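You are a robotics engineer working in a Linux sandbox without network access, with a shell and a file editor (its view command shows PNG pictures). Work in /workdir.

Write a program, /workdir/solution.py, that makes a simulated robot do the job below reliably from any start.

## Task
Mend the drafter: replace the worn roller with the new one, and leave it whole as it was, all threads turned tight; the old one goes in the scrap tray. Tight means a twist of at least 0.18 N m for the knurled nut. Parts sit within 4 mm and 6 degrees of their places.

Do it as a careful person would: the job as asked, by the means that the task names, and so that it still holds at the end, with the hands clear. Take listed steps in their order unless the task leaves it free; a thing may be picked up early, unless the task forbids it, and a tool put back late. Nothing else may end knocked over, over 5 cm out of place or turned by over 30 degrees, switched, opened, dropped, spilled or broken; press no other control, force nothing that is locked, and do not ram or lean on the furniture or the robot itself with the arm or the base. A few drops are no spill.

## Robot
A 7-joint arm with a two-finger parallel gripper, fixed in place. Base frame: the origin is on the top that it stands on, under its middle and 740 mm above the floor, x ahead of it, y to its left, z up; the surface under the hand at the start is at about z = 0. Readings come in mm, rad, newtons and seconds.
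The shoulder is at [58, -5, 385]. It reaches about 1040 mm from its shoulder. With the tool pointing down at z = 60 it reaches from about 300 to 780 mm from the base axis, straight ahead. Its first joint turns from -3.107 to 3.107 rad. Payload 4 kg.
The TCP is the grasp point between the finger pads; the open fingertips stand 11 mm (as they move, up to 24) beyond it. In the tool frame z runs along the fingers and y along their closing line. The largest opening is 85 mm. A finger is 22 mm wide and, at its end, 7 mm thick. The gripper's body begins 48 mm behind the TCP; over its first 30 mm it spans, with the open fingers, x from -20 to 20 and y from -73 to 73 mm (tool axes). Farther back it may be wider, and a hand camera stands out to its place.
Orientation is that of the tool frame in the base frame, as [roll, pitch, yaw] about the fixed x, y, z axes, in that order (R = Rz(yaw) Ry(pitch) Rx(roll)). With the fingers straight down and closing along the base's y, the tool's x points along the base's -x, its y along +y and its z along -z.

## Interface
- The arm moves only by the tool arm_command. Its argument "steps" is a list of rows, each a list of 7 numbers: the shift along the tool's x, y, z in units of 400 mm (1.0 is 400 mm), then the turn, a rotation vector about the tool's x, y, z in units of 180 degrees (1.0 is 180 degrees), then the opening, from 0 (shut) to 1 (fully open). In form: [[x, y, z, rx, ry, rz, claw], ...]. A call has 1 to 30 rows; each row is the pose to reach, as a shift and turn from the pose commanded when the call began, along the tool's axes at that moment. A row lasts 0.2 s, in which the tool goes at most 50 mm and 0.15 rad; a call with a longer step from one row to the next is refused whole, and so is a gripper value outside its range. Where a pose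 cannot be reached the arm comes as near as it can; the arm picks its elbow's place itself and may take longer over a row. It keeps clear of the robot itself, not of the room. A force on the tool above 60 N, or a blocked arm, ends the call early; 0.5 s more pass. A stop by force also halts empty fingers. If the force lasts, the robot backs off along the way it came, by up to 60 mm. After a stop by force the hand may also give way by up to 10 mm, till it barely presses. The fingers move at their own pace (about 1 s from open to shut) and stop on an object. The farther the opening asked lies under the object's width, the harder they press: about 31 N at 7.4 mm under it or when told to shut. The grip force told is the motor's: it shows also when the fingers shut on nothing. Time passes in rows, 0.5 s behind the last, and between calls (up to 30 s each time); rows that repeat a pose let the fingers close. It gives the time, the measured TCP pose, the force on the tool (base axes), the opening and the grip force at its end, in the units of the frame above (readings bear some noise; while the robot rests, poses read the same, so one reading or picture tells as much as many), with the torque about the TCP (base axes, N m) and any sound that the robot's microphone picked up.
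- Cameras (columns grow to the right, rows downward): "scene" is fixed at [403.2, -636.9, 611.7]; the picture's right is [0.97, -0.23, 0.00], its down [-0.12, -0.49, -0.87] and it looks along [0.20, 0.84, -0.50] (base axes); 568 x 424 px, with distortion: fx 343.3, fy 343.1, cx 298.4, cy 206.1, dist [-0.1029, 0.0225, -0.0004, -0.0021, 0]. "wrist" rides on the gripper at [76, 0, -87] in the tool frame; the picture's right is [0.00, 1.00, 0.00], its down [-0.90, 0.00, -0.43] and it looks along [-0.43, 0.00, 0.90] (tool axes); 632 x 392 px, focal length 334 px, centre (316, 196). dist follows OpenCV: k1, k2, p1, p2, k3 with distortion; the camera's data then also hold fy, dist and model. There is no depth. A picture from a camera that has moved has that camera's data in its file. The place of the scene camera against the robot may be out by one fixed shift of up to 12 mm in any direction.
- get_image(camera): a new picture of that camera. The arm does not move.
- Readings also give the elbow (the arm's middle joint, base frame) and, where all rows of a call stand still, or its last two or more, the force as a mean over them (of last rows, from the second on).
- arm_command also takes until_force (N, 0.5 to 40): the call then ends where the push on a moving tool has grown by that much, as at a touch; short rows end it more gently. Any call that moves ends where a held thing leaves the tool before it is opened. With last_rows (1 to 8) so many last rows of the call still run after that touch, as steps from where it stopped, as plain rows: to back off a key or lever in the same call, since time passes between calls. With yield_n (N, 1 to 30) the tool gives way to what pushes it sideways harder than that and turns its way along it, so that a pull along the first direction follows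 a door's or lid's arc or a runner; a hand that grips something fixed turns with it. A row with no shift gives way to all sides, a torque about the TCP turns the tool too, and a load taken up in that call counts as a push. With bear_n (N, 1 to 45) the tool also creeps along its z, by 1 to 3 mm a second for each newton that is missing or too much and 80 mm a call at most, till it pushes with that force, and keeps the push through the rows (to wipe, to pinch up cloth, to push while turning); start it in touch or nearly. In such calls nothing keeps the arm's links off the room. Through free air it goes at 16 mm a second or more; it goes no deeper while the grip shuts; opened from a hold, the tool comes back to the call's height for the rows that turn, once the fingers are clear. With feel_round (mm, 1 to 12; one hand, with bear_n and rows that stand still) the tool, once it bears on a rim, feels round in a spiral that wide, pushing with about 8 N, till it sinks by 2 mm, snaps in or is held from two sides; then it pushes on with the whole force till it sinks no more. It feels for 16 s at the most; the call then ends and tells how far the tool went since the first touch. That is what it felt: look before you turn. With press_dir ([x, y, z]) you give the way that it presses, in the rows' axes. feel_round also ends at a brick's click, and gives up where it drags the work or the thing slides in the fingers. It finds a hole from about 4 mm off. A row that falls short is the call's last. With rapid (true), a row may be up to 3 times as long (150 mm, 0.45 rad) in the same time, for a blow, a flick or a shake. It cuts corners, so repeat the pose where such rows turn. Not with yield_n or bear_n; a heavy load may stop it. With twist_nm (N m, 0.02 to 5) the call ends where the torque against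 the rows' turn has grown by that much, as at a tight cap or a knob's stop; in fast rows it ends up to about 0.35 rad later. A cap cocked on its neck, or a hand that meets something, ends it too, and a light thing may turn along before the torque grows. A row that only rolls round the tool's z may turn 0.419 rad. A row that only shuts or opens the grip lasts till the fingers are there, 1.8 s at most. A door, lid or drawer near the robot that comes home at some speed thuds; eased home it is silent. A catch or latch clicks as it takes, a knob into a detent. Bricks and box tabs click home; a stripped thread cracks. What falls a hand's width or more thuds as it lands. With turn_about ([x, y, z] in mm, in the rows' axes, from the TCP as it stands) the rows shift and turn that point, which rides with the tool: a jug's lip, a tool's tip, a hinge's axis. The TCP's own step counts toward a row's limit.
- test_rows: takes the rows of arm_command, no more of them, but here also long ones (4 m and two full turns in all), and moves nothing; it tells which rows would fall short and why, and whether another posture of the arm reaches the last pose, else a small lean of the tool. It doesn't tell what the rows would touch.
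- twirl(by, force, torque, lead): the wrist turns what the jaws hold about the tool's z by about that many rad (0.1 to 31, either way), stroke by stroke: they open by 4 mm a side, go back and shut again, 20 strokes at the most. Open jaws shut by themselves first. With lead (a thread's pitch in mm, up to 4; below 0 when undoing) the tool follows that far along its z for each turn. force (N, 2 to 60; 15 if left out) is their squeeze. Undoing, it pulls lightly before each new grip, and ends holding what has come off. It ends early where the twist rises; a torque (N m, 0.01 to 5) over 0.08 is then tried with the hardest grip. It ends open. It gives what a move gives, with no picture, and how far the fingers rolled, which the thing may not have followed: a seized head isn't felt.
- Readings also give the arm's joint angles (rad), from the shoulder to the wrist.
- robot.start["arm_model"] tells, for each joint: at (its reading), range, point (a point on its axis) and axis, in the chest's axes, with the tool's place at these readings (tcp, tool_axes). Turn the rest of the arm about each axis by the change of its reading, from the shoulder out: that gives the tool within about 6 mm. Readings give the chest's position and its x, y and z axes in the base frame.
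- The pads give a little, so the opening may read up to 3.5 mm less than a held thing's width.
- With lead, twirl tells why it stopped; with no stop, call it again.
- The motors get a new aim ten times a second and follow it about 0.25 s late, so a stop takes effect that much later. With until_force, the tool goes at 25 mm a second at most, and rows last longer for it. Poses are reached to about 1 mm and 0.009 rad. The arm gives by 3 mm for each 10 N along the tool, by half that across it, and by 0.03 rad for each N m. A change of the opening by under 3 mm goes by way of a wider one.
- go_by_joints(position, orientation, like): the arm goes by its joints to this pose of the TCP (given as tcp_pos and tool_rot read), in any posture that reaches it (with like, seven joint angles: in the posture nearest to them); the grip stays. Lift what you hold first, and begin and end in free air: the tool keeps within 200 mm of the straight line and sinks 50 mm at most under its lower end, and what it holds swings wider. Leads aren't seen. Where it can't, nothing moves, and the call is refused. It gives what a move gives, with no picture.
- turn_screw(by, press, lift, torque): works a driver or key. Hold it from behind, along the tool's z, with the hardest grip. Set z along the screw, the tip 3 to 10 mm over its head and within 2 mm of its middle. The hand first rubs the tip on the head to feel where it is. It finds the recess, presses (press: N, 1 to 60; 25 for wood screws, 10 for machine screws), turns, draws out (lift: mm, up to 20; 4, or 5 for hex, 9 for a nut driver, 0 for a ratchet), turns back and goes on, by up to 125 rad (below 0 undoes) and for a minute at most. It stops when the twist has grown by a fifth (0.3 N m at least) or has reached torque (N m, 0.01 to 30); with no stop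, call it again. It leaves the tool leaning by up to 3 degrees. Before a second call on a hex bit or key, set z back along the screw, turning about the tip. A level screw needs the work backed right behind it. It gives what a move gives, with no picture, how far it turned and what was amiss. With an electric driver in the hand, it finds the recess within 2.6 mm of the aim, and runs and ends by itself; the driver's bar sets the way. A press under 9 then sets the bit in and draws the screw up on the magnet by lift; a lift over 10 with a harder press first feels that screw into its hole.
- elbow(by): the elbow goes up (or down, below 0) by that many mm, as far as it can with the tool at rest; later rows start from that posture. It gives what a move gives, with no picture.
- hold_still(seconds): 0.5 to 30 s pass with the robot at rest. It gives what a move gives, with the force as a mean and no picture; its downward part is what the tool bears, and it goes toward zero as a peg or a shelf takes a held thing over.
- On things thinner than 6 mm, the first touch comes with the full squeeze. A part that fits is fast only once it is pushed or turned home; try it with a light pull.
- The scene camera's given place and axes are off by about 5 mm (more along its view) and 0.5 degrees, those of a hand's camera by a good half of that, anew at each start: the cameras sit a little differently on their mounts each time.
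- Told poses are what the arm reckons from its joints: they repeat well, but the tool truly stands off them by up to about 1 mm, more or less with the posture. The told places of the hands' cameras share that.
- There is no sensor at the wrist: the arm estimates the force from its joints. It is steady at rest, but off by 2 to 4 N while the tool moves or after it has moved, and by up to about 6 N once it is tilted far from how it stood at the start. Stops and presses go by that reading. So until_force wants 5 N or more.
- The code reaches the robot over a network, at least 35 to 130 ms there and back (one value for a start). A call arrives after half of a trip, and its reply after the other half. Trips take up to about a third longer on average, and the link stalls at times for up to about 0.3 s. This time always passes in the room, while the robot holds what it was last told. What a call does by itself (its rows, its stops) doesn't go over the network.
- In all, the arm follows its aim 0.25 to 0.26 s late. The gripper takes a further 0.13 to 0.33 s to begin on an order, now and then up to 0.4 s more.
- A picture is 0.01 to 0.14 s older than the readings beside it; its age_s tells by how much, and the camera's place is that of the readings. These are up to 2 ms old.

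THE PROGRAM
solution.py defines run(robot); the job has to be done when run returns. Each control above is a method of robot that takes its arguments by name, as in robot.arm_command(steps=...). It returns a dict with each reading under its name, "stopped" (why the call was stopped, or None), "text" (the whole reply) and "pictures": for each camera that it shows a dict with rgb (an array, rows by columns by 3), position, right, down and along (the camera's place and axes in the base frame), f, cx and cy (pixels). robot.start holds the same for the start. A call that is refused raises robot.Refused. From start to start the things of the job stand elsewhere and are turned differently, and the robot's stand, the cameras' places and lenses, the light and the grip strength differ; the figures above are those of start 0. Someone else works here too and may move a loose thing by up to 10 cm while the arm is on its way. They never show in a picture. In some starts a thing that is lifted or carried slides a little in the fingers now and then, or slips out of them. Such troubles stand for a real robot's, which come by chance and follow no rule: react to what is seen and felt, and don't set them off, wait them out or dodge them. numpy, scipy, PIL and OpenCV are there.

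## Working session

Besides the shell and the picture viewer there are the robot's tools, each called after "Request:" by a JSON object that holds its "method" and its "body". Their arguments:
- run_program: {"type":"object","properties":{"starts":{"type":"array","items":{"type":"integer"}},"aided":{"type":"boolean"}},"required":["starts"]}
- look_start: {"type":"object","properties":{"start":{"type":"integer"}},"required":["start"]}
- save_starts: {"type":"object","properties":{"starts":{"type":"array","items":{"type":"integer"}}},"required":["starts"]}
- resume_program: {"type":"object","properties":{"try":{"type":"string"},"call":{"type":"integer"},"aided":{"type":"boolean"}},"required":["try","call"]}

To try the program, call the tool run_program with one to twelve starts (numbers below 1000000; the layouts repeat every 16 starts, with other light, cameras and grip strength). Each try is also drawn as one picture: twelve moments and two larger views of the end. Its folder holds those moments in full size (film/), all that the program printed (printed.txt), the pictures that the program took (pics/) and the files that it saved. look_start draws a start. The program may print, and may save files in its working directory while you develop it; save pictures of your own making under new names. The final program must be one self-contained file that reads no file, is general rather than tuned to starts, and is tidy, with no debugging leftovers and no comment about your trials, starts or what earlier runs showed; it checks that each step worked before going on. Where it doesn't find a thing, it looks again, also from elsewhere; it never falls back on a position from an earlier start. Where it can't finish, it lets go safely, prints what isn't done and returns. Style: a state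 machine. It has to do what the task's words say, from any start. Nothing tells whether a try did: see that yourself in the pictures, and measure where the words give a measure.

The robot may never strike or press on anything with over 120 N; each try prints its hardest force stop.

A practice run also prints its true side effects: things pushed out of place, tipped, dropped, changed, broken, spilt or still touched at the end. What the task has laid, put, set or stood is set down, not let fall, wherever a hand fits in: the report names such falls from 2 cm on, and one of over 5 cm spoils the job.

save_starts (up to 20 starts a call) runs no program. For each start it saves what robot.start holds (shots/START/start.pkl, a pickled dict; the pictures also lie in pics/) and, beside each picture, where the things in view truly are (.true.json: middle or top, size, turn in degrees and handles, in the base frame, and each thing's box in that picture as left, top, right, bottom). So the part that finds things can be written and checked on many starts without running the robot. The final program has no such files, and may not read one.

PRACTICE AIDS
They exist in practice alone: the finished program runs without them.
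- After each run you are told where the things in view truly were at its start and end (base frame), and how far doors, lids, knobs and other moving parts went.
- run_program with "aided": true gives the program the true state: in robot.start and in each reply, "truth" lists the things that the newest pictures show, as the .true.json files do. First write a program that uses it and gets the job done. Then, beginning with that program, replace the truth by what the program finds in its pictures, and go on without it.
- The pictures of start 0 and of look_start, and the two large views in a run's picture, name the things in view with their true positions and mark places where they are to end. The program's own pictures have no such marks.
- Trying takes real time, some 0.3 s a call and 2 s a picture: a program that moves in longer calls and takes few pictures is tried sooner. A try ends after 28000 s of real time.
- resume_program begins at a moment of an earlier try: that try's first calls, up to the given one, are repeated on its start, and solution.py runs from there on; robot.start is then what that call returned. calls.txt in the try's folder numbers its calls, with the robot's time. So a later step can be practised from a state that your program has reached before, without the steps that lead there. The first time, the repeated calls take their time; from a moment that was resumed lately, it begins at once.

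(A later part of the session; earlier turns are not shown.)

```bash
cd /workdir && cat src/32_shape.py src/35_search.py src/40_room.py
```

```text
def agreement(view, T, body):
    """Up to 1: how well these solids at this pose are filled with their colour and it ends around them."""
    local = [apply(inv(view.camera) @ T, solid.points) for solid in body]
    shapes = [view.pixels(points) for points in local]
    rim = int(np.clip(5 * view.focal[0] / max(local[0][0, 2], 1), 3, 10))
    low = np.clip(np.vstack(shapes).min(axis=0) - rim, 0, view.size).astype(int)
    high = np.clip(np.vstack(shapes).max(axis=0) + rim + 1, 0, view.size).astype(int)
    if (high - low).min() < 2:
        return 0.0
    window = np.s_[low[1]:high[1], low[0]:high[0]]
    clear, likeness = view.clear[window], view.likeness(body[0].colour)[window]
    inside, area = np.zeros(clear.shape, np.uint8), 1.0
    for shape in shapes:
        hull = cv2.convexHull(np.round(16 * (shape - low)).astype(np.int32))
        cv2.fillConvexPoly(inside, hull, 1, shift=4)
        area += cv2.contourArea(hull) / 16 ** 2
    around = (cv2.dilate(inside, patch(2 * rim + 1)) - inside) & clear
    inside &= clear
    seen = min(1.0, 3 * cv2.countNonZero(inside) / area)
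    return seen * (cv2.mean(likeness, inside)[0] - cv2.mean(likeness, around)[0])


def shows_collar(views, T):
    """Whether the face of the nut at this pose bears the collar, which belongs underneath."""
    turns, radii = np.linspace(0, 2 * np.pi, 48, endpoint=False), np.arange(6.5, 13.0)
    face = apply(T, [r * unit(turn) + NUT.size[2] * UP for turn in turns for r in radii])
    rays = [sample(view.light, view.project(face)).reshape(len(turns), -1) for view in views]
    return np.median(np.abs(np.diff(rays, 2)).max(axis=2)) > 0.08


def settle(views, kind, guess):
    """How well the views agree with a part that lies anyhow near the guess, and its pose."""
    def posed(x):
        return level(x[:3], yaw_of(guess) + x[5]) @ pose(turn=(0, x[4], 0)) @ pose(turn=(x[3], 0, 0))

    def score(T):
        return np.mean([agreement(view, T, kind.body) for view in views])

    bounds = [(x - 30, x + 30) for x in guess[:2, 3]] + [(4, 125)] + [(-turn, turn) for turn in kind.askew]
    T = posed(differential_evolution(lambda x: -score(posed(x)), bounds, popsize=12, maxiter=60, tol=0.003,
                                     recombination=0.9, polish=False).x)
    fits = [Fit(views, kind.model, start, kind.fallen) for start in (level(T[:3, 3], yaw_of(T)), T)]
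    fit = max(fits, key=lambda fit: fit.quality * (fit.T[2, 2] > -0.1))
    if fit.quality > 0.6:
        T = fit.T
        if kind is NUT and shows_collar(views, T):
            T = T @ pose((0, 0, 4), (np.pi, 0, 0))
    return score(T), T



# ---------------------------------------------------------------- searching the bench

class Plan:
    """A square grid on which views are laid together as if seen from straight above."""

    def __init__(self, centre, half, cell=3.0):
        steps = np.arange(-half, half + cell, cell)
        self.cell = cell
        self.xy = np.dstack(np.meshgrid(centre[0] + steps, centre[1] + steps))

    def layer(self, views, image_of, height):
        """The mean of the views' images on a level plane; 0 where none of them sees it."""
        points = np.dstack([self.xy, np.full(self.xy.shape[:2], height)]).reshape(-1, 3)
        total = count = 0
        for view in views:
            uv = view.project(points).reshape(self.xy.shape)
            seen = sample(view.clear, uv).astype(np.float32)
            total, count = total + seen * sample(image_of(view), uv), count + seen
        return total / np.maximum(count, 1)

    def stencil(self, solids, yaw):
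        """A filter that answers 1 to a colour that fills these solids and ends around them."""
        half = int((max(np.hypot(*solid.points[:, :2].T).max() for solid in solids) + 20) / self.cell)
        inside = np.zeros((2 * half + 1,) * 2, np.uint8)
        for solid in solids:
            corners = apply(level((0, 0, 0), yaw), solid.points)[:, :2] / self.cell + half
            cv2.fillConvexPoly(inside, cv2.convexHull(np.round(corners).astype(np.int32)), 1)
        away = cv2.distanceTransform(1 - inside, cv2.DIST_L2, 3) * self.cell
        around = (away > 6) & (away < 18)
        return (inside / inside.sum() - around / around.sum()).astype(np.float32)

    def search(self, views, model, height, heading, count=5):
        """The level poses, within a quarter turn of a heading, where the model's colours match best."""
        layers = []
        for colour in sorted({solid.colour for solid in model} & set(HUES)):
            solids = [solid for solid in model if solid.colour == colour and not solid.hollow]
            middle = height + np.mean([solid.points[:, 2].mean() for solid in solids])
            layers.append((self.layer(views, lambda view: view.likeness(colour), middle), solids))
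        yaws = heading + np.arange(-18, 18) * np.pi / 36
        scores = np.array([np.mean([cv2.filter2D(image, -1, self.stencil(solids, yaw),
                                                 borderType=cv2.BORDER_CONSTANT)
                                    for image, solids in layers], axis=0) for yaw in yaws])
        best, found = scores.max(axis=0), []
        for _ in range(count):
            cell = np.unravel_index(np.argmax(best), best.shape)
            yaw = yaws[np.argmax(scores[:, cell[0], cell[1]])]
            found.append((best[cell], level((*self.xy[cell], height), yaw)))
            best[np.linalg.norm(self.xy - self.xy[cell], axis=2) < 30] = -1
        return found


class Room:
    """Where the bench top is bare and where tall things stand, from views around the stand."""

    def __init__(self, views, stand):
        ring = apply(stand, [(145 * np.cos(a), 110 * np.sin(a), 0) for a in np.arange(0, 6.28, 0.1)])
        bare = {view: self.bare_top(view, ring) for view in views}
        self.tall = {view: self.tall_things(view, bare[view]) for view in views}
        self.plan = Plan(stand[:3, 3], 450)
        self.bare = (self.plan.layer(views, bare.get, 0.0) > 0.6).astype(np.uint8)

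    @staticmethod
    def bare_top(view, ring):
        """The even grey areas that reach up to a ring of points around the stand."""
        light = cv2.GaussianBlur(view.light, (0, 0), 1.0)
        slope = np.hypot(cv2.Sobel(light, -1, 1, 0), cv2.Sobel(light, -1, 0, 1)) / 8
        grey = (np.abs(cv2.blur(view.hue, (5, 5))) < (0.10, 0.11)).all(axis=2) & (view.clear > 0)
        even = grey & (slope < 0.03) & (light > np.median(light[grey]) - 0.6)
        _, areas = cv2.connectedComponents(cv2.erode(even.astype(np.uint8), patch(3)), connectivity=4)
        uv = np.round(view.project(ring)).astype(int)
        uv = uv[((uv >= 0) & (uv < view.size)).all(axis=1)]
        labels, hits = np.unique(areas[uv[:, 1], uv[:, 0]], return_counts=True)
        return cv2.dilate(np.isin(areas, labels[(labels > 0) & (hits >= 3)]).astype(np.float32), patch(5))

    @staticmethod
    def tall_things(view, bare):
        """The pale areas that are not bench: paper, walls and the arm itself."""
        grey = (np.abs(cv2.blur(view.hue, (5, 5))) < 0.16).all(axis=2) & (view.clear > 0)
        pale = grey & (bare == 0) & (view.light > np.median(view.light[grey]))
        pale = cv2.morphologyEx(pale.astype(np.uint8), cv2.MORPH_OPEN, patch(7))
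        pale = cv2.morphologyEx(pale, cv2.MORPH_CLOSE, patch(21))
        for shape in cv2.findContours(pale, cv2.RETR_EXTERNAL, cv2.CHAIN_APPROX_SIMPLE)[0]:
            cv2.fillConvexPoly(pale, cv2.convexHull(shape), int(cv2.contourArea(shape) > 1500))
        return pale

    def blocked(self, points):
        """Which points may lie in a tall thing: no view sees past them or the ground below."""
        both = np.vstack([points, points * (1, 1, 0)])
        seen = free = np.zeros(len(both), bool)
        for view, tall in self.tall.items():
            uv = view.project(both)
            here = sample(view.clear, uv) > 0
            seen, free = seen | here, free | (here & (sample(tall, uv) == 0))
        return seen[len(points):] & ~free.reshape(2, -1).any(axis=0) & (points[:, 2] < TALLEST)

    def clearance(self, taken):
        """For each cell of the plan, the distance to what is not bare or is taken by these solids."""
        bare = self.bare.copy()
        for points in taken:
            corners = np.round((points[:, :2] - self.plan.xy[0, 0]) / self.plan.cell).astype(np.int32)
            cv2.fillConvexPoly(bare, cv2.convexHull(corners), 0)
        return cv2.distanceTransform(np.pad(bare, 1), cv2.DIST_L2, 3)[1:-1, 1:-1] * self.plan.cell
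```

```bash
cd /workdir && cat src/50_arm.py src/60_bench.py
```

```text
# ---------------------------------------------------------------- the arm

DOWN = pose(turn=(0, np.pi, 0))
SHOULDER = np.array([60.0, 0.0, 385.0])
WRIST = (0.0, 0.0, -310.0)
WRIST_REACH = (252.0, 715.0)
ROLL_LIMIT = 2.85
FULL_OPENING = 85.0
JAW_PLAY = 14.0
WIDTH_PLAY = 3.5
STAND_HEIGHT = 125.0
CARRY_HEIGHT = 160.0
SAFE_HEIGHT = 330.0
SURVEY_HEIGHT = 390.0

# Points on the gripper's body, the camera and the wrist, in the tool's frame.
HAND = np.vstack([box((-22, 22), (-68, -35, 35, 68), (-46, -80)),
                  box((45, 75, 105), (-48, 0, 48), (-70, -110)),
                  cylinder(52, (-120, -190), 2)[::5]])


class Setback(Exception):
    """A step did not work out and has to be tried again."""


def fingers(opening):
    """The solids of the two fingers at this opening, in the tool's frame."""
    tip, half = 24.2 - 13.2 * (opening / FULL_OPENING) ** 2.7, opening / 2
    pads = [box((-11, 0, 11), (s * half, s * (half + 8)), (tip - 38, tip - 15, tip)) for s in SIDES]
    links = [np.vstack([box((-18, 0, 18), (s * half, s * (half + 18)), (tip - 32, tip - 45)),
                        box((-20, 20), (s * 10, s * 73), (-48, -60))]) for s in SIDES]
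    return pads + links


def azimuth(place):
    return np.arctan2(place[1] - SHOULDER[1], place[0] - SHOULDER[0])


def radius(place):
    return np.hypot(place[0] - SHOULDER[0], place[1] - SHOULDER[1])


def at_radius(place, distance):
    return SHOULDER * (1, 1, 0) + distance * unit(azimuth(place)) + place[2] * UP


def tool_pose(place, roll, lean=(0, 0, 0)):
    """The tool pointing down; at a roll of 0 the wrist is mid-range, with the camera outward."""
    return level(place, azimuth(place) - np.pi + roll) @ DOWN @ pose(turn=lean)


def roll_of(T):
    return wrap(yaw_of(T) - azimuth(T[:3, 3]))


def in_reach(T):
    return WRIST_REACH[0] < np.linalg.norm(apply(T, WRIST) - SHOULDER) < WRIST_REACH[1]


def brought_in(T):
    """The pose shifted toward the middle of the arm's range till it is in reach."""
    for _ in range(60):
        if in_reach(T):
            break
        T = pose(5 * np.sign(480 - radius(T[:3, 3])) * unit(azimuth(T[:3, 3]))) @ T
    return T


class Arm:
    """Moves the tool. Each move is planned from the measured pose, which cancels its offset."""

    def __init__(self, robot):
        self.robot = robot
        self.reading = robot.start
        self.opening = min(robot.start["grip_width"], FULL_OPENING)

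    @property
    def tool(self):
        T = pose(self.reading["tcp_pos"])
        T[:3, :3] = Rotation.from_euler("xyz", self.reading["tool_rot"]).as_matrix()
        return T

    @property
    def width(self):
        return self.reading["grip_width"]

    @property
    def roll(self):
        last_joint = self.reading["joint angles"][6]
        return last_joint + wrap(roll_of(self.tool) - last_joint)

    def call(self, name, **arguments):
        """Runs one of the robot's controls and tells why it stopped, if it did."""
        try:
            self.reading = getattr(self.robot, name)(**arguments)
        except self.robot.Refused as refusal:
            raise Setback(f"{name} was refused: {refusal}") from refusal
        return self.reading["stopped"]

    def rows(self, steps, **limits):
        """Sends poses given in the frame of the tool as it is commanded now."""
        rows = [np.r_[step[:3, 3] / 400, turn_of(step) / np.pi, self.opening / FULL_OPENING] for step in steps]
        return self.call("arm_command", steps=np.array(rows).tolist(), **limits)

    def path(self, goal, stride=47.0):
        """Poses a row apart, on a line that keeps clear of the base and within the wrist's range."""
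        ends, rolls = [], (self.roll, self.roll + wrap(roll_of(goal) - self.roll))
        if abs(rolls[1]) > max(ROLL_LIMIT + 0.1, abs(rolls[0]) + 0.1):
            rolls = rolls[0], roll_of(goal)
        for T, roll in zip((self.tool, goal), rolls):
            ends.append(np.r_[T[:3, 3], roll, turn_of(inv(tool_pose(T[:3, 3], roll)) @ T)])
        nearest = min(radius(end) for end in ends)
        for count in range(int(np.linalg.norm((ends[1] - ends[0])[:3]) / stride) + 1, 400):
            stops = np.linspace(*ends, count + 1)
            poses = [tool_pose(at_radius(s, max(radius(s), nearest)), s[3], s[4:]) for s in stops]
            steps = [inv(a) @ b for a, b in zip(poses, poses[1:])]
            if all(np.linalg.norm(s[:3, 3]) < 48 and np.linalg.norm(turn_of(s)) < 0.145 for s in steps):
                break
        return poses[1:]

    def follow(self, poses, **limits):
        """Goes through the poses and tells why it stopped, if it did."""
        origin, poses = self.tool, poses + poses[-1:]
        for first in range(0, len(poses), 20):
            leg = poses[first:first + 20]
            stopped = self.rows([inv(origin) @ T for T in leg], **limits)
            if stopped:
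                return stopped
            origin = leg[-1]
        return None

    def move(self, goal):
        stopped = self.follow(self.path(goal, 47.0 if self.opening else 25.0))
        if stopped or np.linalg.norm(self.tool[:3, 3] - goal[:3, 3]) > 8:
            raise Setback(f"a move ended early: {stopped or 'out of reach'}")

    def feel(self, goal, force=8):
        """Moves gently and tells whether something stopped the tool, twice at one place."""
        touched = None
        for _ in range(6):
            stopped = self.follow(self.path(goal, 2.5), until_force=force)
            if not stopped:
                return False
            if "left the tool" in stopped:
                raise Setback("the part slipped out of the fingers")
            if touched is not None and np.linalg.norm(self.tool[:3, 3] - touched) < 0.7:
                break
            touched = self.tool[:3, 3]
        return True

    def spin(self, angle, pull=0.0, pace=0.41, **limits):
        """Draws the tool back by `pull`, then rolls it, anticlockwise from above; tells why it stopped."""
        turns = np.linspace(0, -angle, int(np.ceil(abs(angle) / pace)) + 1)
        return self.rows([pose((0, 0, -pull), (0, 0, turn)) for turn in [*turns, -angle]], **limits)

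    def rise_to(self, height):
        if self.tool[2, 3] < height - 5:
            self.move(brought_in(raised(self.tool, height - self.tool[2, 3])))

    def set_jaws(self, opening):
        self.opening = opening
        self.rows([np.eye(4)] * 3)

    def unfold(self, goal):
        """Goes to this pose in the plain posture, with the elbow on top."""
        try:
            self.call("go_by_joints", position=goal[:3, 3].tolist(),
                      orientation=Rotation.from_matrix(goal[:3, :3]).as_euler("xyz").tolist(),
                      like=[float(azimuth(goal[:3, 3])), 0.3, 0.0, 1.55, 0.0, 1.3, float(roll_of(goal))])
        except Setback as setback:
            print(f"{setback}; going there in the present posture")
        self.move(goal)


# ---------------------------------------------------------------- the workplace

class Place(Enum):
    SEATED = "in its place on the stand"
    PARKED = "lying ready on the bench"
    HELD = "in the hand"
    ASTRAY = "lying or held awkwardly"
    SCRAPPED = "in the tray"
    LOST = "out of sight"


class Part:
    """A part of the drafter: its seat on the stand, and the pose T where it was last known."""

    def __init__(self, name, kind, seat, place=Place.SEATED):
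        self.name, self.kind, self.seat, self.place = name, kind, seat, place
        self.T = self.spot = None
        self.lift, self.tight = 0.0, False


def tool_at(hold, pitch=0.0):
    """The tool's pose in the frame of a part that it grips."""
    return pose((hold.along, 0, 0), (0, pitch, 0)) @ pose(hold.above * UP) @ DOWN


def easiest(options, cost):
    costs = [cost(option) for option in options]
    if not costs or min(costs) == np.inf:
        raise Setback("the place is out of reach")
    return options[int(np.argmin(costs))]


def within(points, solid, margin):
    return ((points > solid.points.min(0) - margin) & (points < solid.points.max(0) + margin)).all(axis=1)


class Bench:
    """Knows where the stand, the tray and the parts are, and gets the hand about among them."""

    def __init__(self, arm):
        self.arm = arm
        self.stand = self.tray = self.room = None
        self.parts, self.spurned = [], []
        self.held, self.grip, self.grip_width = None, np.eye(4), 0.0

    # -- where things are

    def seated(self):
        return assembly([(part.kind, raised(part.seat, part.lift))
                         for part in self.parts if part.place is Place.SEATED])

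    def placed(self):
        return [part for part in self.parts if part is not self.held and part.place is not Place.LOST]

    @staticmethod
    def solids(parts):
        return [apply(part.T, solid.points) for part in parts for solid in part.kind.model]

    def load(self, tool):
        """The solids of the held part at this tool pose."""
        return [apply(tool @ self.grip, solid.points) for solid in self.held.kind.model] if self.held else []

    def set_stand(self, T):
        self.stand = T
        for part in self.parts:
            if part.place is Place.SEATED:
                part.T = T @ raised(part.seat, part.lift)

    def set_lift(self, nut, lift):
        nut.lift = float(np.clip(lift, 0, THREAD))
        self.set_stand(self.stand)

    def in_tray(self, part):
        return (np.abs((inv(self.tray) @ part.T)[:3, 3]) < (60, 45, 25)).all()

    def place_of(self, part):
        """What a part's pose says about its state."""
        off = inv(self.stand @ part.seat) @ part.T
        x, y, z = off[:3, 3]
        if part.kind is NUT:
            seated = np.hypot(x, y) < 4 and -3 < z < THREAD + 3 and off[2, 2] > 0.98
        else:
            seated = abs(x) < 5 and abs(y) < 3.5 and abs(z) < 3 and abs(off[0, 0]) > 0.998 and off[2, 2] > 0.98
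        if seated:
            return Place.SEATED
        if part.kind is WORN_ROLLER and self.in_tray(part):
            return Place.SCRAPPED
        if part.kind is NEW_ROLLER and tilt_of(part.T) < 0.2 and part.T[2, 3] < 30:
            return Place.PARKED
        return Place.ASTRAY

    # -- moving about

    def hits(self, T, opening=None, target=None):
        """How many points of the hand and its load would run into something at this tool pose."""
        tips = np.vstack(fingers(self.arm.width if opening is None else opening))
        points = apply(T, np.vstack([HAND, tips]))
        margin = np.r_[np.full(len(HAND), 4.0), np.full(len(tips), 0.5)][:, None]
        things = [(self.stand, FRAME)] + [(part.T, part.kind.body) for part in self.placed() if part is not target]
        inside = points[:, 2] < margin[:, 0]
        for frame, solids in things:
            local = apply(inv(frame), points)
            for solid in solids:
                inside |= within(local, solid, margin)
        load = [apply(self.grip, box(*np.outer(self.held.kind.size, SIDES)))] if self.held else []
        return inside.sum() + self.room.blocked(apply(T, np.vstack([HAND] + load))).sum()

    def effort(self, T, opening=None, target=None):
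        """How awkward a tool pose is to work in."""
        roll = roll_of(T)
        if abs(roll) > ROLL_LIMIT or T[2, 2] > -0.45 or not (in_reach(T) and in_reach(backed(T, 40))):
            return np.inf
        return (2 * self.hits(T, opening, target) + 6 * tilt_of(T) + max(0.0, abs(roll) - 1.6)
                + 0.1 * abs(roll - self.arm.roll))

    def clear_height(self):
        """The height of the tool at which it and its load pass over the stand."""
        tool = self.arm.tool
        return max([CARRY_HEIGHT] + [STAND_HEIGHT + tool[2, 3] - solid[:, 2].min() for solid in self.load(tool)])

    def travel(self, goal, height=None):
        """Brings the tool over the goal at this height, by a way that is clear."""
        height = height or self.clear_height()
        goal = brought_in(raised(goal, height - goal[2, 3]))
        self.arm.rise_to(min(height, SAFE_HEIGHT))
        if self.room:
            hits = [self.hits(T) for T in [self.arm.tool] + self.arm.path(goal)]
            if max(hits) > max(hits[0], hits[-1]):
                self.arm.rise_to(SAFE_HEIGHT)
                self.arm.move(brought_in(raised(goal, max(0.0, SAFE_HEIGHT - height))))
        self.arm.move(goal)

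    def parking(self, part):
        """A bare place on the bench near the part's seat, with room for the hand."""
        length, width, height = part.kind.size
        taken = self.solids([other for other in self.placed() if other is not part]) + self.spurned
        taken += [apply(self.stand, FRAME[0].points), apply(self.tray, TRAY[0].points)]
        taken += [apply(other.spot, solid.points) for other in self.parts for solid in other.kind.body
                  if other is not part and other.spot is not None]
        clearance, plan = self.room.clearance(taken), self.room.plan
        places = plan.xy[::4, ::4].reshape(-1, 2)
        places = places[np.abs(radius(places.T) - 485) < 195]
        away = np.linalg.norm(places - (self.stand @ part.seat)[:2, 3], axis=1)
        options = []
        for yaw in np.arange(0, np.pi, np.pi / 18 if length > width else np.pi):
            spine = places[:, None] + np.outer(np.linspace(-1, 1, 13) * (length - width), unit(yaw)[:2])
            margin = sample(clearance, (spine - plan.xy[0, 0]) / plan.cell).min(axis=1) - width
            costs = 0.2 * np.maximum(0, 40 - margin) + 0.01 * away
            options += [(costs[k], level((*places[k], height), yaw)) for k in np.argsort(costs)[:40] if margin[k] > 10]
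        options = sorted(options, key=lambda option: option[0])[:80]
        hold = part.kind.holds[0]
        tools = [spin @ tool_at(hold) for spin in spins(2 if length > width else 4)]
        return easiest(options, lambda option: option[0] + min(
            self.effort(option[1] @ T, hold.width + JAW_PLAY, part) for T in tools))[1]
```

```bash
cd /workdir && cat src/65_eye.py
```

```text
# ---------------------------------------------------------------- looking

def lookout(place, roll):
    """A tool pose from which the hand's camera overlooks a place."""
    return tool_pose(at_radius(np.r_[place[:2], SURVEY_HEIGHT], np.clip(radius(place) - 60, 300, 600)), roll)


class Eye:
    """Takes pictures and keeps what the bench knows up to date."""

    def __init__(self, robot, arm, bench):
        self.robot, self.arm, self.bench = robot, arm, bench
        self.grey, self.mount = None, np.eye(4)

    # -- pictures

    def picture(self, camera):
        return self.robot.get_image(camera=camera)["pictures"][camera]

    def look(self):
        view = View(self.picture("wrist"), self.grey)
        view.camera = view.camera @ self.mount
        hand = [apply(self.arm.tool, solid) for solid in fingers(self.arm.width)]
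        return view.without(hand, 3 if self.bench.room else 12)

    def rolls(self):
        return sorted((1.57, 0.0, -1.57), reverse=bool(self.arm.roll > 0))

    def look_around(self, place):
        """Yields views of a place from high above, in three directions."""
        if not self.bench.held:
            self.arm.opening = FULL_OPENING
        for roll in self.rolls():
            self.bench.travel(lookout(place, roll), SURVEY_HEIGHT)
            yield self.look()

    def look_closely(self, place):
        """Yields views of a place from as low as the hand has room, in three directions."""
        for roll in self.rolls():
            for height in (max(CARRY_HEIGHT, place[2] + 120), 260, SAFE_HEIGHT):
                tool = brought_in(tool_pose(np.r_[place[:2], height], roll))
                if not self.bench.hits(tool):
                    break
            self.bench.travel(tool, height)
            yield self.look()

    def alone(self, view, thing, body):
        """The view without the load and the known things of the same colour as this one."""
        bench, colour = self.bench, body[0].colour
        solids = bench.solids([part for part in bench.placed()
                               if part is not thing and part.kind.body[0].colour == colour])
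        if thing is not None and colour == TRAY[0].colour:
            solids.append(apply(bench.tray, TRAY[0].points))
        return view.without(solids + bench.load(self.arm.tool))

    # -- finding things

    def matches(self, plan, views, model, heights, heading):
        """Scores and poses where the model's colours show, best first, leaving out the leaflet's pictures."""
        room = self.bench.room
        found = [(score, T) for height in heights for score, T in plan.search(views, model, height, heading)
                 if score > 0.3 and not (room and room.blocked(T[None, :3, 3])[0])]
        found.sort(key=lambda match: -match[0])
        return [match for k, match in enumerate(found) if all(flat_gap(match[1], T) > 25 for _, T in found[:k])]

    def spot(self, views, model, height, spread, near, half=450):
        """The level pose of the model's best match around the pose `near`; None if there is no good one."""
        best, found = 0.6, None
        for score, guess in self.matches(Plan(near[:3, 3], half), views, model, [height], yaw_of(near)):
            fit = Fit(views, model, guess, spread)
            if score + 0.5 * fit.quality > best:
                best, found = score + 0.5 * fit.quality, fit.T if fit.quality > 0.2 else guess
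        return found

    def spot_stand(self, views, near):
        return self.spot(views, self.bench.seated() if self.bench.parts else WHOLE, 0.0, STANDING, near, 400)

    def spot_tray(self, views, near):
        return self.spot([self.alone(view, None, TRAY) for view in views], TRAY, 0.0, STANDING, near)

    def likely_places(self, model, height, last):
        """Yields where to look for a thing: where it was, where the fixed camera shows it, all round."""
        heading = 0.0
        if last is not None:
            heading = yaw_of(last)
            yield last
        scene = View(self.picture("scene"))
        for _, T in self.matches(Plan(SHOULDER, 860, 4.0), [scene], model, [height], heading)[:2]:
            yield T
        middle = azimuth((self.arm.tool if self.bench.stand is None else self.bench.stand)[:3, 3])
        for turn in (0.0, 0.7, -0.7):
            yield level(SHOULDER + 520 * unit(middle + turn), heading)

    def hunt(self, name, model, last, spot):
        """Looks from one place after another till spot(views, near) finds the thing."""
        for near in self.likely_places(model, 0.0, last):
            for view in self.look_around(near[:3, 3]):
                T = spot([view], near)
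                if T is not None:
                    return T
        raise Setback(f"the {name} is nowhere to be seen")

    def find_tray(self):
        self.bench.tray = self.hunt("tray", TRAY, self.bench.tray, self.spot_tray)

    def find(self, part):
        """Searches for a part that may lie anywhere and anyhow."""
        bench, kind = self.bench, part.kind
        heights = kind.size[2] + np.array([3, 45, 85])
        for near in self.likely_places(kind.model, heights[0], part.T):
            wide = [self.alone(view, part, kind.body) for view in self.look_around(near[:3, 3])]
            for _, guess in self.matches(Plan(near[:3, 3], 400), wide, kind.model, heights, yaw_of(near))[:2]:
                close = [self.alone(view, part, kind.body) for view in self.look_closely(guess[:3, 3])]
                score, T = settle(close, kind, guess)
                if score > 0.5:
                    part.T = T
                    part.place = bench.place_of(part)
                    bench.set_stand(bench.stand)
                    print(f"The {part.name} is {part.place.value}.")
                    return
        raise Setback(f"the {part.name} is nowhere to be seen")

    # -- checking things from close by

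    def sight(self, part):
        """Updates the part's pose. If it is not where it should be, it counts as lost."""
        view, kind = self.look(), part.kind
        if part.place is Place.SEATED:
            self.check_stand(view)
        view = self.alone(view, part, kind.body)
        if part.place is Place.SEATED and kind is NUT:
            seat = self.bench.stand @ part.seat
            self.bench.set_lift(part, Fit([view], kind.model, raised(seat, THREAD / 2), ON_STUD).T[2, 3] - seat[2, 3])
        if part.place is Place.PARKED:
            part.T = Fit([view], kind.model, part.T, kind.lying, 24).T
        if agreement(view, part.T, kind.body) < (0.3 if part.place is Place.ASTRAY else 0.55):
            part.place = Place.LOST
            raise Setback(f"the {part.name} is not where it should be")

    def check_stand(self, view):
        """Updates the stand's pose. If it is not there, finds it anew."""
        bench = self.bench
        fit = Fit([view.without(bench.load(self.arm.tool))], bench.seated(), bench.stand, NUDGED)
        if fit.quality < 0.35:
            bench.set_stand(self.hunt("drafter", bench.seated(), bench.stand, self.spot_stand))
            raise Setback("the drafter was not where it had been")
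        bench.set_stand(fit.T)

    def check_tray(self):
        """Updates the tray's pose. If it is not there, finds it anew."""
        view = self.alone(self.look(), None, TRAY)
        T = Fit([view], TRAY, self.bench.tray, STANDING, 24).T
        if agreement(view, T, TRAY) < 0.8:
            self.find_tray()
            raise Setback("the tray was not where it had been")
        self.bench.tray = T

    def check_grip(self, view):
        """Updates the held part's pose in the hand."""
        bench, kind = self.bench, self.bench.held.kind
        if abs(self.arm.width - bench.grip_width) > WIDTH_PLAY:
            raise Setback(f"the {bench.held.name} is not between the fingers")
        fit = Fit([view], kind.model, self.arm.tool @ bench.grip, kind.gripped, 24)
        if fit.quality > 0.4:
            bench.grip = inv(self.arm.tool) @ fit.T

    # -- the first look round

    def survey(self):
        """Finds the stand and its worn roller, calibrates the hand's camera and maps the bench."""
        bench = self.bench
        bench.room, bench.parts = None, []
        self.arm.rise_to(SURVEY_HEIGHT)
        self.arm.opening = FULL_OPENING
        stand = self.find_stand()
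        wide = list(self.look_around(stand[:3, 3]))
        stand = Fit(wide, WHOLE, stand, STANDING, 12, MOUNT_ERROR).T
        bench.parts = self.list_parts(wide, stand)
        close = []
        for roll in self.rolls()[::2]:
            bench.travel(tool_pose((stand @ bench.parts[-2].seat)[:3, 3], roll), 145)
            close.append(self.look())
        fit = Fit(wide + close, bench.seated(), stand, STANDING, 12, MOUNT_ERROR)
        if fit.quality < 0.5:
            raise Setback("the views of the drafter don't agree")
        self.mount = self.mount @ fit.mount
        for view in wide:
            view.camera = view.camera @ fit.mount
        bench.set_stand(fit.T)
        bench.room = Room(wide, bench.stand)
        return wide

    def find_stand(self):
        for near in self.likely_places(WHOLE, 0.0, None):
            self.arm.unfold(lookout(near[:3, 3], 1.57))
            view = self.look()
            stand = self.spot_stand([view], near)
            if stand is not None:
                self.grey = view.grey
                return level((*stand[:2, 3], 0), yaw_of(stand))
        raise Setback("the drafter is nowhere to be seen")

    @staticmethod
    def list_parts(views, stand):
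        """The rollers, the weighting arm and the nuts; the roller that is not teal is the worn one."""
        teal = [np.mean([sample(view.likeness("teal"), view.project(apply(stand @ seat, COT_TOPS))) for view in views])
                for seat in ROLLER_SEATS]
        if min(teal) > 0.5 * np.median(teal):
            raise Setback("no roller looks worn")
        rollers = [Part("worn roller", WORN_ROLLER, seat) if share == min(teal) else Part("roller", NEW_ROLLER, seat)
                   for share, seat in zip(teal, ROLLER_SEATS)]
        seats = sorted(NUT_SEATS, key=lambda seat: radius((stand @ seat)[:3, 3]))
        return rollers + [Part("weighting arm", BAR, BAR_SEAT), Part("near nut", NUT, seats[0]),
                          Part("far nut", NUT, seats[1])]
```

```bash
cd /workdir && cat src/70_job.py; cat dev/tail.py
```

```text
# ---------------------------------------------------------------- handling parts

TIGHT = 0.25
STROKE = 2.85
STROKE_LEAD = PITCH * STROKE / (2 * np.pi)
PULL = 4.0

# Offsets (x, y, yaw) with which a part is offered to its seat on one try after another.
OFFERS = [(0, 0, 0), (0, 0, 0), (0, 0, 0), (1.5, 0, 0), (-1.5, 0, 0), (0, 1.5, 0), (0, -1.5, 0),
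          (0, 0, 0.015), (0, 0, -0.015)]

# A way to grip a part: which of its twins, and the tool's pose in that twin's frame.
Grasp = namedtuple("Grasp", "twin tool width")


class Hand:
    """Takes parts up, turns nuts and sets parts down."""

    def __init__(self, arm, bench, eye):
        self.arm, self.bench, self.eye = arm, bench, eye
        self.misses = []

    # -- taking

    @staticmethod
    def fingertips(tool, width):
        return apply(tool, [(0, s * (width / 2 + 11), 24) for s in SIDES])

    def note_miss(self, width):
        self.misses.extend(self.fingertips(self.arm.tool, width))

    def choose_grasp(self, part):
        """The easiest grasp that keeps the fingers away from where they have failed before."""
        bench, kind = self.bench, part.kind
        square = part.place is Place.SEATED or (kind is NUT and part.place is Place.PARKED)
        pitches = (0.0,) if square else np.linspace(-0.45, 0.45, 7)
        options = [Grasp(twin, tool_at(hold, pitch), hold.width)
                   for hold in kind.holds for twin in kind.twins for pitch in pitches]

        def cost(grasp):
            tool, opening = part.T @ grasp.twin @ grasp.tool, grasp.width + JAW_PLAY
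            total = bench.effort(tool, opening, part) + 6 * tilt_of(grasp.tool)
            total += 3 * (grasp.width != kind.holds[0].width)
            if kind is BAR:
                total += bench.effort(bench.stand @ part.seat @ grasp.twin @ grasp.tool, opening, part)
            for miss in self.misses:
                total += 5 * np.exp(-np.sum((self.fingertips(tool, grasp.width) - miss)[:, :2] ** 2, axis=1) / 300).sum()
            return total
        return easiest(options, cost)

    def reach_for(self, part):
        """Puts the open fingers round the part and tells how they stand to it."""
        arm, grasp = self.arm, self.choose_grasp(part)

        def short_of(distance):
            return backed(part.T @ grasp.twin @ grasp.tool, distance)

        arm.opening = grasp.width + JAW_PLAY
        self.bench.travel(short_of(40), max(CARRY_HEIGHT, short_of(40)[2, 3]))
        self.eye.sight(part)
        if part.place is Place.ASTRAY:
            arm.feel(short_of(36))
        else:
            arm.move(short_of(36))
        self.eye.sight(part)
        if arm.feel(short_of(30)) or arm.feel(short_of(0)):
            if arm.tool[2, 3] - short_of(0)[2, 3] > 4:
                self.note_miss(grasp.width)
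                raise Setback(f"something is in the way of the fingers at the {part.name}")
            arm.move(backed(arm.tool, 1))
        return grasp

    def take(self, part):
        if self.bench.held is part:
            return
        grasp = self.reach_for(part)
        if part.kind is BAR:  # it is to go back the same way round
            part.T, part.seat = part.T @ grasp.twin, part.seat @ grasp.twin
        grip = inv(grasp.tool)
        grip[:3, 3] = (inv(self.arm.tool) @ part.T)[:3, 3] * (1, 0, 1)
        self.close_on(part, grip, grasp.width)

    def close_on(self, part, grip, width):
        """Grips the part and lifts it clear."""
        arm, bench = self.arm, self.bench
        arm.set_jaws(0)
        if abs(arm.width - width) > WIDTH_PLAY:
            self.note_miss(width)
            raise Setback(f"the fingers missed the {part.name}")
        bench.held, bench.grip, bench.grip_width = part, grip, width
        if part.place is not Place.ASTRAY:
            part.place = Place.HELD
        if arm.feel(raised(arm.tool, part.kind.entry + 3), 16):
            raise Setback(f"the {part.name} is caught")
        arm.rise_to(bench.clear_height())

    # -- setting down

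    def tool_for(self, target):
        return target @ inv(self.bench.grip)

    def easiest_target(self, targets):
        opening = self.bench.grip_width + JAW_PLAY
        return easiest(targets, lambda target: self.bench.effort(self.tool_for(target), opening))

    def lower(self, target):
        """Lowers the held part till it touches; tells how far over the target that is."""
        if not self.arm.feel(raised(self.tool_for(target), -10)):
            raise Setback(f"the {self.bench.held.name} met nothing to rest on")
        return (self.arm.tool @ self.bench.grip)[2, 3] - target[2, 3]

    def offer(self, part, seat, attempt):
        """Lines the held part up over its seat and lowers it; tells how far over the seat it stops."""
        bench, entry = self.bench, part.kind.entry
        x, y, yaw = OFFERS[attempt % len(OFFERS)]
        seat = seat @ level((x, y, 0), yaw)
        bench.travel(self.tool_for(bench.stand @ seat))
        for height in (entry + 16, entry + 8):
            view = self.eye.look()
            self.eye.check_grip(view)
            self.eye.check_stand(view)
            self.arm.move(raised(self.tool_for(bench.stand @ seat), height))
        self.arm.move(raised(self.tool_for(bench.stand @ seat), entry + 4))
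        return self.lower(bench.stand @ seat)

    def release(self, place):
        """Lets go of the held part, backs off and checks that it stays."""
        arm, bench = self.arm, self.bench
        part, T = bench.held, arm.tool @ bench.grip
        bench.held, part.place, part.T = None, place, level(T[:3, 3], yaw_of(T))
        bench.set_stand(bench.stand)
        self.let_go(bench.grip_width)
        self.eye.sight(part)

    def let_go(self, width):
        self.arm.set_jaws(width + JAW_PLAY)
        self.arm.move(backed(self.arm.tool, 30))
        self.arm.rise_to(CARRY_HEIGHT)

    def recover(self):
        """After a setback: notes a lost part, lets go of a caught one and gets the hand clear."""
        arm, bench, part = self.arm, self.bench, self.bench.held
        arm.set_jaws(arm.opening)
        if part and abs(arm.width - bench.grip_width) < WIDTH_PLAY:
            if arm.tool[2, 3] > CARRY_HEIGHT - 10 or not arm.feel(raised(arm.tool, 25), 16):
                arm.rise_to(bench.clear_height())
                return
        elif part and arm.width > 5:  # it hangs by another edge
            arm.feel(raised(arm.tool, -arm.tool[2, 3]))
        if part:
            bench.held, part.place, part.T = None, Place.LOST, arm.tool @ bench.grip
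        if arm.opening == 0:
            arm.set_jaws(min(max(arm.width, 14) + JAW_PLAY, FULL_OPENING))
        arm.rise_to(CARRY_HEIGHT)

    def abandon(self):
        """Sets the held part down on whatever is under it."""
        self.arm.feel(raised(self.arm.tool, -self.arm.tool[2, 3]))
        self.bench.held = None
        self.let_go(self.bench.grip_width)

    # -- turning nuts

    def stroke_middle(self, nut):
        """The roll about which the hand has most room to turn a nut."""
        place = (self.bench.stand @ nut.seat @ tool_at(NUT.holds[0]))[:3, 3]
        sweep = np.linspace(-STROKE / 2, STROKE / 2, 9)
        return easiest(np.arange(-1.2, 1.3, 0.2), lambda middle: sum(
            self.bench.effort(tool_pose(place, middle + turn), NUT_WIDTH + JAW_PLAY, nut) for turn in sweep))

    def regrip(self, nut, roll):
        """Opens the fingers round a nut on its stud, goes back to this roll and grips it again."""
        arm = self.arm
        if arm.opening == 0:
            arm.set_jaws(NUT_WIDTH + JAW_PLAY)
        back = roll - arm.roll
        for part in np.full(2, back / 2) if abs(back) > 3 else [back]:
            if arm.spin(part):
                raise Setback("the open fingers ran into something")
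        arm.move(tool_pose((nut.T @ tool_at(NUT.holds[0]))[:3, 3], roll))
        arm.set_jaws(0)
        if abs(arm.width - NUT_WIDTH) > WIDTH_PLAY:
            raise Setback(f"the fingers missed the {nut.name}")

    def comes_off(self, angle):
        """Turns the gripped nut under a light pull and tells whether it came up with the hand."""
        height = self.arm.tool[2, 3]
        self.arm.spin(angle, PULL)
        return self.arm.tool[2, 3] - height > 0.55 * PULL

    def strain(self):
        """Turns the gripped nut on in small steps. If it stands fast, so that its corners force the
        fingers apart, tells the twist that this took."""
        widths, twists = [self.arm.width], []
        for _ in range(22):
            self.arm.spin(-0.045)
            widths.append(self.arm.width)
            twists.append(self.arm.reading["moment"][2])
            if widths[-1] - min(widths) > 0.5 and max(twists[-4:]) > TIGHT:
                return max(twists[-4:])
        return None


# ---------------------------------------------------------------- the job

class State(Enum):
    SURVEY = "survey the bench"
    FIND = "find"
    UNSCREW = "unscrew"
    PARK = "set aside"
    SCRAP = "scrap"
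    SEAT = "fit"
    START = "start the thread of"
    TIGHTEN = "tighten"
    INSPECT = "inspect the work"
    DONE = "done"


class Job:
    """The state machine. The next state follows from where the parts are, so any step can be redone."""

    MAX_TRIES = 9

    def __init__(self, robot):
        self.arm = Arm(robot)
        self.bench = Bench(self.arm)
        self.eye = Eye(robot, self.arm, self.bench)
        self.hand = Hand(self.arm, self.bench, self.eye)
        self.worn = self.bar = None
        self.rollers, self.nuts = [], []
        self.inspected = False
        self.tries = Counter()

    def next_step(self):
        if not self.rollers:
            return State.SURVEY, None
        for part in self.bench.parts:
            if part.place is Place.LOST:
                return State.FIND, part
        missing = [roller for roller in self.rollers if roller.place is not Place.SEATED]
        for part in self.nuts + [self.bar] if missing else []:
            if part.place is not Place.PARKED:
                return State.UNSCREW if part.kind is NUT and part.place is Place.SEATED else State.PARK, part
        if self.worn.place is not Place.SCRAPPED:
            return State.SCRAP, self.worn
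        for part in missing + [self.bar] + self.nuts:
            if part.place is Place.ASTRAY:
                return State.PARK, part
            if part.place is not Place.SEATED:
                return State.START if part.kind is NUT else State.SEAT, part
        for nut in self.nuts:
            if not nut.tight:
                return State.TIGHTEN, nut
        return State.DONE if self.inspected else State.INSPECT, None

    def run(self):
        while True:
            step = state, part = self.next_step()
            task = f"{state.value} the {part.name}" if part else state.value
            if state is State.DONE:
                print("Done: the new roller is in, both nuts are tight and the worn roller is in the tray.")
                return
            if self.tries[step] >= self.MAX_TRIES:
                self.give_up(task)
                return
            if not self.attempt(task, getattr(self, state.name.lower()), part):
                self.recover()
                if self.bench.held and self.tries[step] % 2:  # a fresh grip may help
                    self.bench.held.place = Place.ASTRAY
            self.tries[step] += 1

    @staticmethod
    def attempt(task, action, *arguments):
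        try:
            action(*arguments)
        except (Setback, ValueError, cv2.error) as setback:
            print(f"Setback ({task}): {setback}")
            return False
        return True

    def recover(self):
        any(self.attempt("get clear", self.hand.recover) for _ in range(3))

    def give_up(self, task):
        if self.bench.held and not self.attempt("put down", self.park, self.bench.held):
            self.recover()
        if self.bench.held:
            self.attempt("put down", self.hand.abandon)
        self.attempt("get clear", self.arm.rise_to, SAFE_HEIGHT)
        print(f"Not done: could not {task}, nor do the steps after it.")
        for part in self.bench.parts:
            print(f"The {part.name} is {part.place.value}.")

    # -- states

    def survey(self, _):
        bench, eye = self.bench, self.eye
        views = eye.survey()
        self.worn = next(part for part in bench.parts if part.kind is WORN_ROLLER)
        self.bar, *self.nuts = bench.parts[-3:]
        bench.tray = eye.spot_tray(views, bench.stand)
        if bench.tray is None:
            eye.find_tray()
        new = Part("new roller", NEW_ROLLER, self.worn.seat)
        new.T = eye.spot([eye.alone(view, new, NEW_ROLLER.body) for view in views], NEW_ROLLER.model,
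                         NEW_ROLLER.size[2] + 3, NEW_ROLLER.lying, bench.stand)
        new.place = Place.LOST if new.T is None else Place.PARKED
        bench.parts.append(new)
        for part in [self.bar] + self.nuts:
            part.spot = bench.parking(part)
        self.rollers = [part for part in bench.parts if part.kind is NEW_ROLLER]

    def find(self, part):
        self.eye.find(part)

    def unscrew(self, nut):
        arm, bench, hand = self.arm, self.bench, self.hand
        hand.reach_for(nut)
        nut.tight = False
        first = hand.stroke_middle(nut) - STROKE / 2
        for _ in range(16):
            hand.regrip(nut, first)
            grip = pose((0, 0, arm.tool[2, 3] - (bench.stand @ nut.seat)[2, 3] - THREAD)) @ DOWN
            if nut.lift < THREAD / 2:
                arm.spin(STROKE)
            elif hand.comes_off(STROKE):
                hand.close_on(nut, grip, NUT_WIDTH)
                return
            bench.set_lift(nut, nut.lift + STROKE_LEAD)
        raise Setback("the nut did not come off")

    def park(self, part):
        bench, hand = self.bench, self.hand
        hand.take(part)
        if part.spot is None:
            part.spot = bench.parking(part)
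        target = hand.easiest_target([part.spot @ twin for twin in part.kind.twins])
        bench.travel(hand.tool_for(target))
        self.eye.check_grip(self.eye.look())
        self.arm.move(raised(hand.tool_for(target), 42))
        if hand.lower(target) > 10:
            bench.spurned += [apply(part.spot, solid.points) for solid in part.kind.body]
            part.spot = None
            raise Setback("the bench is not clear there")
        hand.release(Place.PARKED)

    def scrap(self, worn):
        bench, hand = self.bench, self.hand
        hand.take(worn)
        floor = pose((0, 0, TRAY_FLOOR + worn.kind.size[2]))
        targets = [bench.tray @ floor @ pose((0, y, 0)) @ twin for y in (0, -16, 16) for twin in worn.kind.twins]
        target = inv(bench.tray) @ hand.easiest_target(targets)
        bench.travel(hand.tool_for(bench.tray @ target))
        self.eye.check_tray()
        self.arm.move(raised(hand.tool_for(bench.tray @ target), 42))
        if hand.lower(bench.tray @ target) > 12:
            self.eye.find_tray()
            raise Setback("the roller did not get down to the tray's floor")
        hand.release(Place.SCRAPPED)

    def seat(self, part):
        bench, hand = self.bench, self.hand
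        hand.take(part)
        twins = [np.eye(4)] if part.kind is BAR else part.kind.twins
        seat = inv(bench.stand) @ hand.easiest_target([bench.stand @ part.seat @ twin for twin in twins])
        gap = hand.offer(part, seat, self.tries[State.SEAT, part])
        if gap > 3.5:
            raise Setback(f"it stopped {gap:.0f} mm over its seat")
        hand.release(Place.SEATED)

    def start(self, nut):
        """Sets the nut on its stud and gives it half a turn, so that it holds by itself."""
        arm, bench, hand = self.arm, self.bench, self.hand
        hand.take(nut)
        stud = bench.stand @ nut.seat
        yaw = azimuth(stud[:3, 3]) - np.pi + hand.stroke_middle(nut) + STROKE / 2
        miss = hand.offer(nut, nut.seat @ level((0, 0, 0), yaw - yaw_of(stud)), self.tries[State.START, nut]) - NUT.entry
        bench.grip = pose((0, 0, miss)) @ bench.grip
        if abs(miss) > 2.5:
            raise Setback(f"the nut sits {miss:.0f} mm off its height in the fingers")
        arm.spin(-STROKE, -2.0, 0.14, turn_about=bench.grip[:3, 3].tolist())
        arm.rows([backed(np.eye(4), 1.5)])
        if hand.comes_off(0.0) or arm.width < NUT_WIDTH - WIDTH_PLAY:
            raise Setback("the thread did not take")
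        arm.rows([backed(np.eye(4), -PULL)])
        nut.lift = THREAD - STROKE_LEAD
        hand.release(Place.SEATED)

    def tighten(self, nut):
        arm, bench, hand = self.arm, self.bench, self.hand
        hand.reach_for(nut)
        first, twist = hand.stroke_middle(nut) + STROKE / 2, None
        for _ in range(16):
            hand.regrip(nut, first)
            resists = arm.spin(-STROKE, -1.0, 0.41 if nut.lift > 2 * STROKE_LEAD else 0.11, twist_nm=0.3)
            bench.set_lift(nut, nut.lift - STROKE_LEAD * (first - arm.roll) / STROKE)
            if resists or nut.lift == 0:
                hand.regrip(nut, first)
                twist = hand.strain()
                if twist:
                    break
        hand.let_go(NUT_WIDTH)
        self.eye.sight(nut)
        if not twist or nut.lift > 2.5:
            self.unscrew(nut)
            raise Setback("the nut did not run down and get tight")
        print(f"The {nut.name} bore a twist of {twist:.2f} N m.")
        nut.tight = True

    def inspect(self, _):
        bench, eye = self.bench, self.eye
        eye.find_tray()
        if not bench.in_tray(self.worn):
            self.worn.place = Place.LOST
            raise Setback("the tray is not under the worn roller")
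        bench.travel(self.worn.T @ self.hand.choose_grasp(self.worn).twin @ DOWN)
        eye.sight(self.worn)
        views = list(eye.look_around(bench.stand[:3, 3]))
        bench.set_stand(Fit(views, bench.seated(), bench.stand, STANDING).T)
        for part in self.rollers + [self.bar] + self.nuts:
            if max(agreement(view, part.T, part.kind.body) for view in views) < 0.45:
                part.place = Place.LOST
                raise Setback(f"the {part.name} is not in its place")
        self.inspected = True


def run(robot):
    Job(robot).run()


# ======================= development logging =======================
import pickle, traceback, builtins, time as _time
_LOG = []; _SET = [0]; _TMAX = 1700; _SMAX = 9
def _w(*a):
    with open('dbg.txt', 'a') as f: builtins.print(*a, file=f)
def print(*a):
    builtins.print(*a); _w('PRINT', *a); _SET[0] += 'Setback' in str(a[0])
def _P(T):
    if T is None: return 'None'
    r = Rotation.from_matrix(T[:3, :3]).as_euler('xyz', degrees=True)
    return '(%.1f %.1f %.1f | %.1f %.1f %.1f)' % (*T[:3, 3], *r)
class _Proxy:
    def __init__(s, r): s._r = r; s.start = r.start; s.Refused = r.Refused; s.last = r.start; s.n = 0; s.job = None
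    def __getattr__(s, name):
        def f(**k):
            o = getattr(s._r, name)(**k); s.n += 1
            if name == 'get_image':
                pic = o['pictures'][k['camera']]; b = s.job.bench
                _LOG.append(dict(n=s.n, cam=k['camera'], pic={a: v for a, v in pic.items() if a != 'rgb'}, truth=o.get('truth'),
                    state={a: v for a, v in s.last.items() if a not in ('pictures', 'truth')}, grey=s.job.eye.grey, mount=s.job.eye.mount, stand=b.stand, grip=b.grip, held=b.held and b.held.name,
                    parts=[(p.name, p.place.name, p.T, p.seat) for p in b.parts]))
                t = ''
                if o.get('truth') and b.held:
                    L = [x for x in o['truth'] if 'centre' in x and x['name'] != 'drafter stand']
                    x = min(L, key=lambda x: np.linalg.norm(np.array(x['centre']) - (s.job.arm.tool @ b.grip)[:3, 3])) if L else None
                    if x: t = 'true in hand %s %s tilt %s' % (x['name'], apply(inv(s.job.arm.tool), x['centre']).round(1), x.get('tilt'))
                _w(s.n, 'pic', k['camera'], t)
            else:
                s.last = o
                if o['t'] - s.start['t'] > _TMAX or _SET[0] > _SMAX: raise KeyboardInterrupt
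                T = pose(o['tcp_pos']); T[:3, :3] = Rotation.from_euler('xyz', o['tool_rot']).as_matrix()
                _w(s.n, name[:5], 't%.0f' % o['t'], 'n%d' % len(k.get('steps', [])), 'uf' * ('until_force' in k), o['tcp_pos'], 'roll %.2f tilt %.3f' % (roll_of(T), tilt_of(T)), 'F', o['wrist_force'], 'M', o['moment'][2], 'w', o['grip_width'], o['grip_force'],
                   o.get('fingers rolled', ''), (o['stopped'] or '')[:60], o.get('heard', ''))
            return o
        return f
def _wrap(cls, name, after):
    old = getattr(cls, name)
    def new(self, *a, **k):
        r = old(self, *a, **k); after(self, r, *a); return r
    setattr(cls, name, new)
_Fit = Fit
class Fit(_Fit):
    def __init__(s, views, model, guess, *a):
        super().__init__(views, model, guess, *a)
        _w('    fit', len(views), 'v', sorted({x.colour for x in model if x.colour}), 'q%.2f' % s.quality, _P(s.T), 'd', _P(inv(guess) @ s.T), _P(s.mount) if len(a) > 2 else '')
_wrap(Eye, 'matches', lambda s, r, *a: _w('    matches', ['%.2f@%.0f,%.0f' % (c, *T[:2, 3]) for c, T in r]))
_wrap(Eye, 'check_grip', lambda s, r, *a: _w('    grip', _P(s.bench.grip @ DOWN)))
_wrap(Bench, 'parking', lambda s, r, p: _w('    parking', p.name, _P(r)))
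_wrap(Eye, 'sight', lambda s, r, p: _w('    sight', p.name, _P(p.T), 'lift %.1f' % p.lift))
_wrap(Hand, 'choose_grasp', lambda s, r, p: _w('    grasp', _P(p.T @ r.twin @ r.tool @ DOWN), 'rel', _P(r.tool @ DOWN), 'hits', s.bench.hits(p.T @ r.twin @ r.tool, r.width + JAW_PLAY, p)))
_agreement, _settle, _QUIET = agreement, settle, []
def agreement(v, T, b):
    r = _agreement(v, T, b)
    if not _QUIET: _w('    agree', b[0].colour, '%.2f' % r)
    return r
def settle(v, k, g):
    _QUIET.append(1); r = _settle(v, k, g); _QUIET.pop(); _w('    settle %.2f' % r[0], _P(r[1]), 'guess', _P(g)); return r
_wrap(Hand, 'lower', lambda s, r, t: _w('    lower gap', r, 'off', _P(inv(t) @ s.arm.tool @ s.bench.grip)))
def _step(s, r):
    _w('=====', r[0].name, r[1] and r[1].name, 'call', s.arm.robot.n)
    with open('log.pkl', 'wb') as f: pickle.dump(_LOG, f)
    with open('state_%03d.pkl' % s.arm.robot.n, 'wb') as f: pickle.dump(_freeze(s), f)
def _freeze(j):
    b = j.bench
    room = b.room and dict(bare=b.room.bare, xy=b.room.plan.xy, tall=[({k: x for k, x in v.__dict__.items() if k in ('camera', 'focal', 'centre', 'dist', 'clear', 'size')}, t) for v, t in b.room.tall.items()])
    return dict(b={k: getattr(b, k) for k in ('stand', 'tray', 'spurned', 'grip', 'grip_width')}, e=(j.eye.grey, j.eye.mount, j.hand.misses), room=room, opening=j.arm.opening, held=b.held and b.held.name,
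                parts=[(p.name, p.seat, p.place.name, p.T, p.spot, p.tight, p.lift) for p in b.parts])
def _thaw(j, d):
    b = j.bench; b.__dict__.update(d['b']); j.arm.opening = d['opening']; j.eye.grey, j.eye.mount, j.hand.misses = d['e']
    for name, seat, place, T, spot, tight, lift in d['parts']:
        kind = NUT if 'nut' in name else BAR if 'arm' in name else WORN_ROLLER if 'worn' in name else NEW_ROLLER
        p = Part(name, kind, seat, Place[place]); p.T, p.spot, p.tight, p.lift = T, spot, tight, lift; b.parts.append(p)
        if name == d['held']: b.held = p
    by = {p.name: p for p in b.parts}
    j.worn, j.rollers, j.bar, j.nuts = by['worn roller'], [p for p in b.parts if p.kind is NEW_ROLLER], by['weighting arm'], [by['near nut'], by['far nut']]
    b.room = Room.__new__(Room); b.room.bare = d['room']['bare']; b.room.plan = Plan((0, 0), 10); b.room.plan.xy = d['room']['xy']; b.room.tall = {}
    for vd, t in d['room']['tall']:
        v = View.__new__(View); v.__dict__.update(vd); b.room.tall[v] = t
_wrap(Job, 'next_step', _step)
def run(robot):
    p = _Proxy(robot); p.job = Job(p)
    if _RESUME:
        import base64, zlib
        _thaw(p.job, pickle.loads(zlib.decompress(base64.b64decode(_RESUME)))); p.n = _N0
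    try: p.job.run()
    except KeyboardInterrupt:
        print('DEV ABORT')
    except Exception:
        _w(traceback.format_exc()); builtins.print(traceback.format_exc()[-600:])
    with open('log.pkl', 'wb') as f: pickle.dump(_LOG, f)
```

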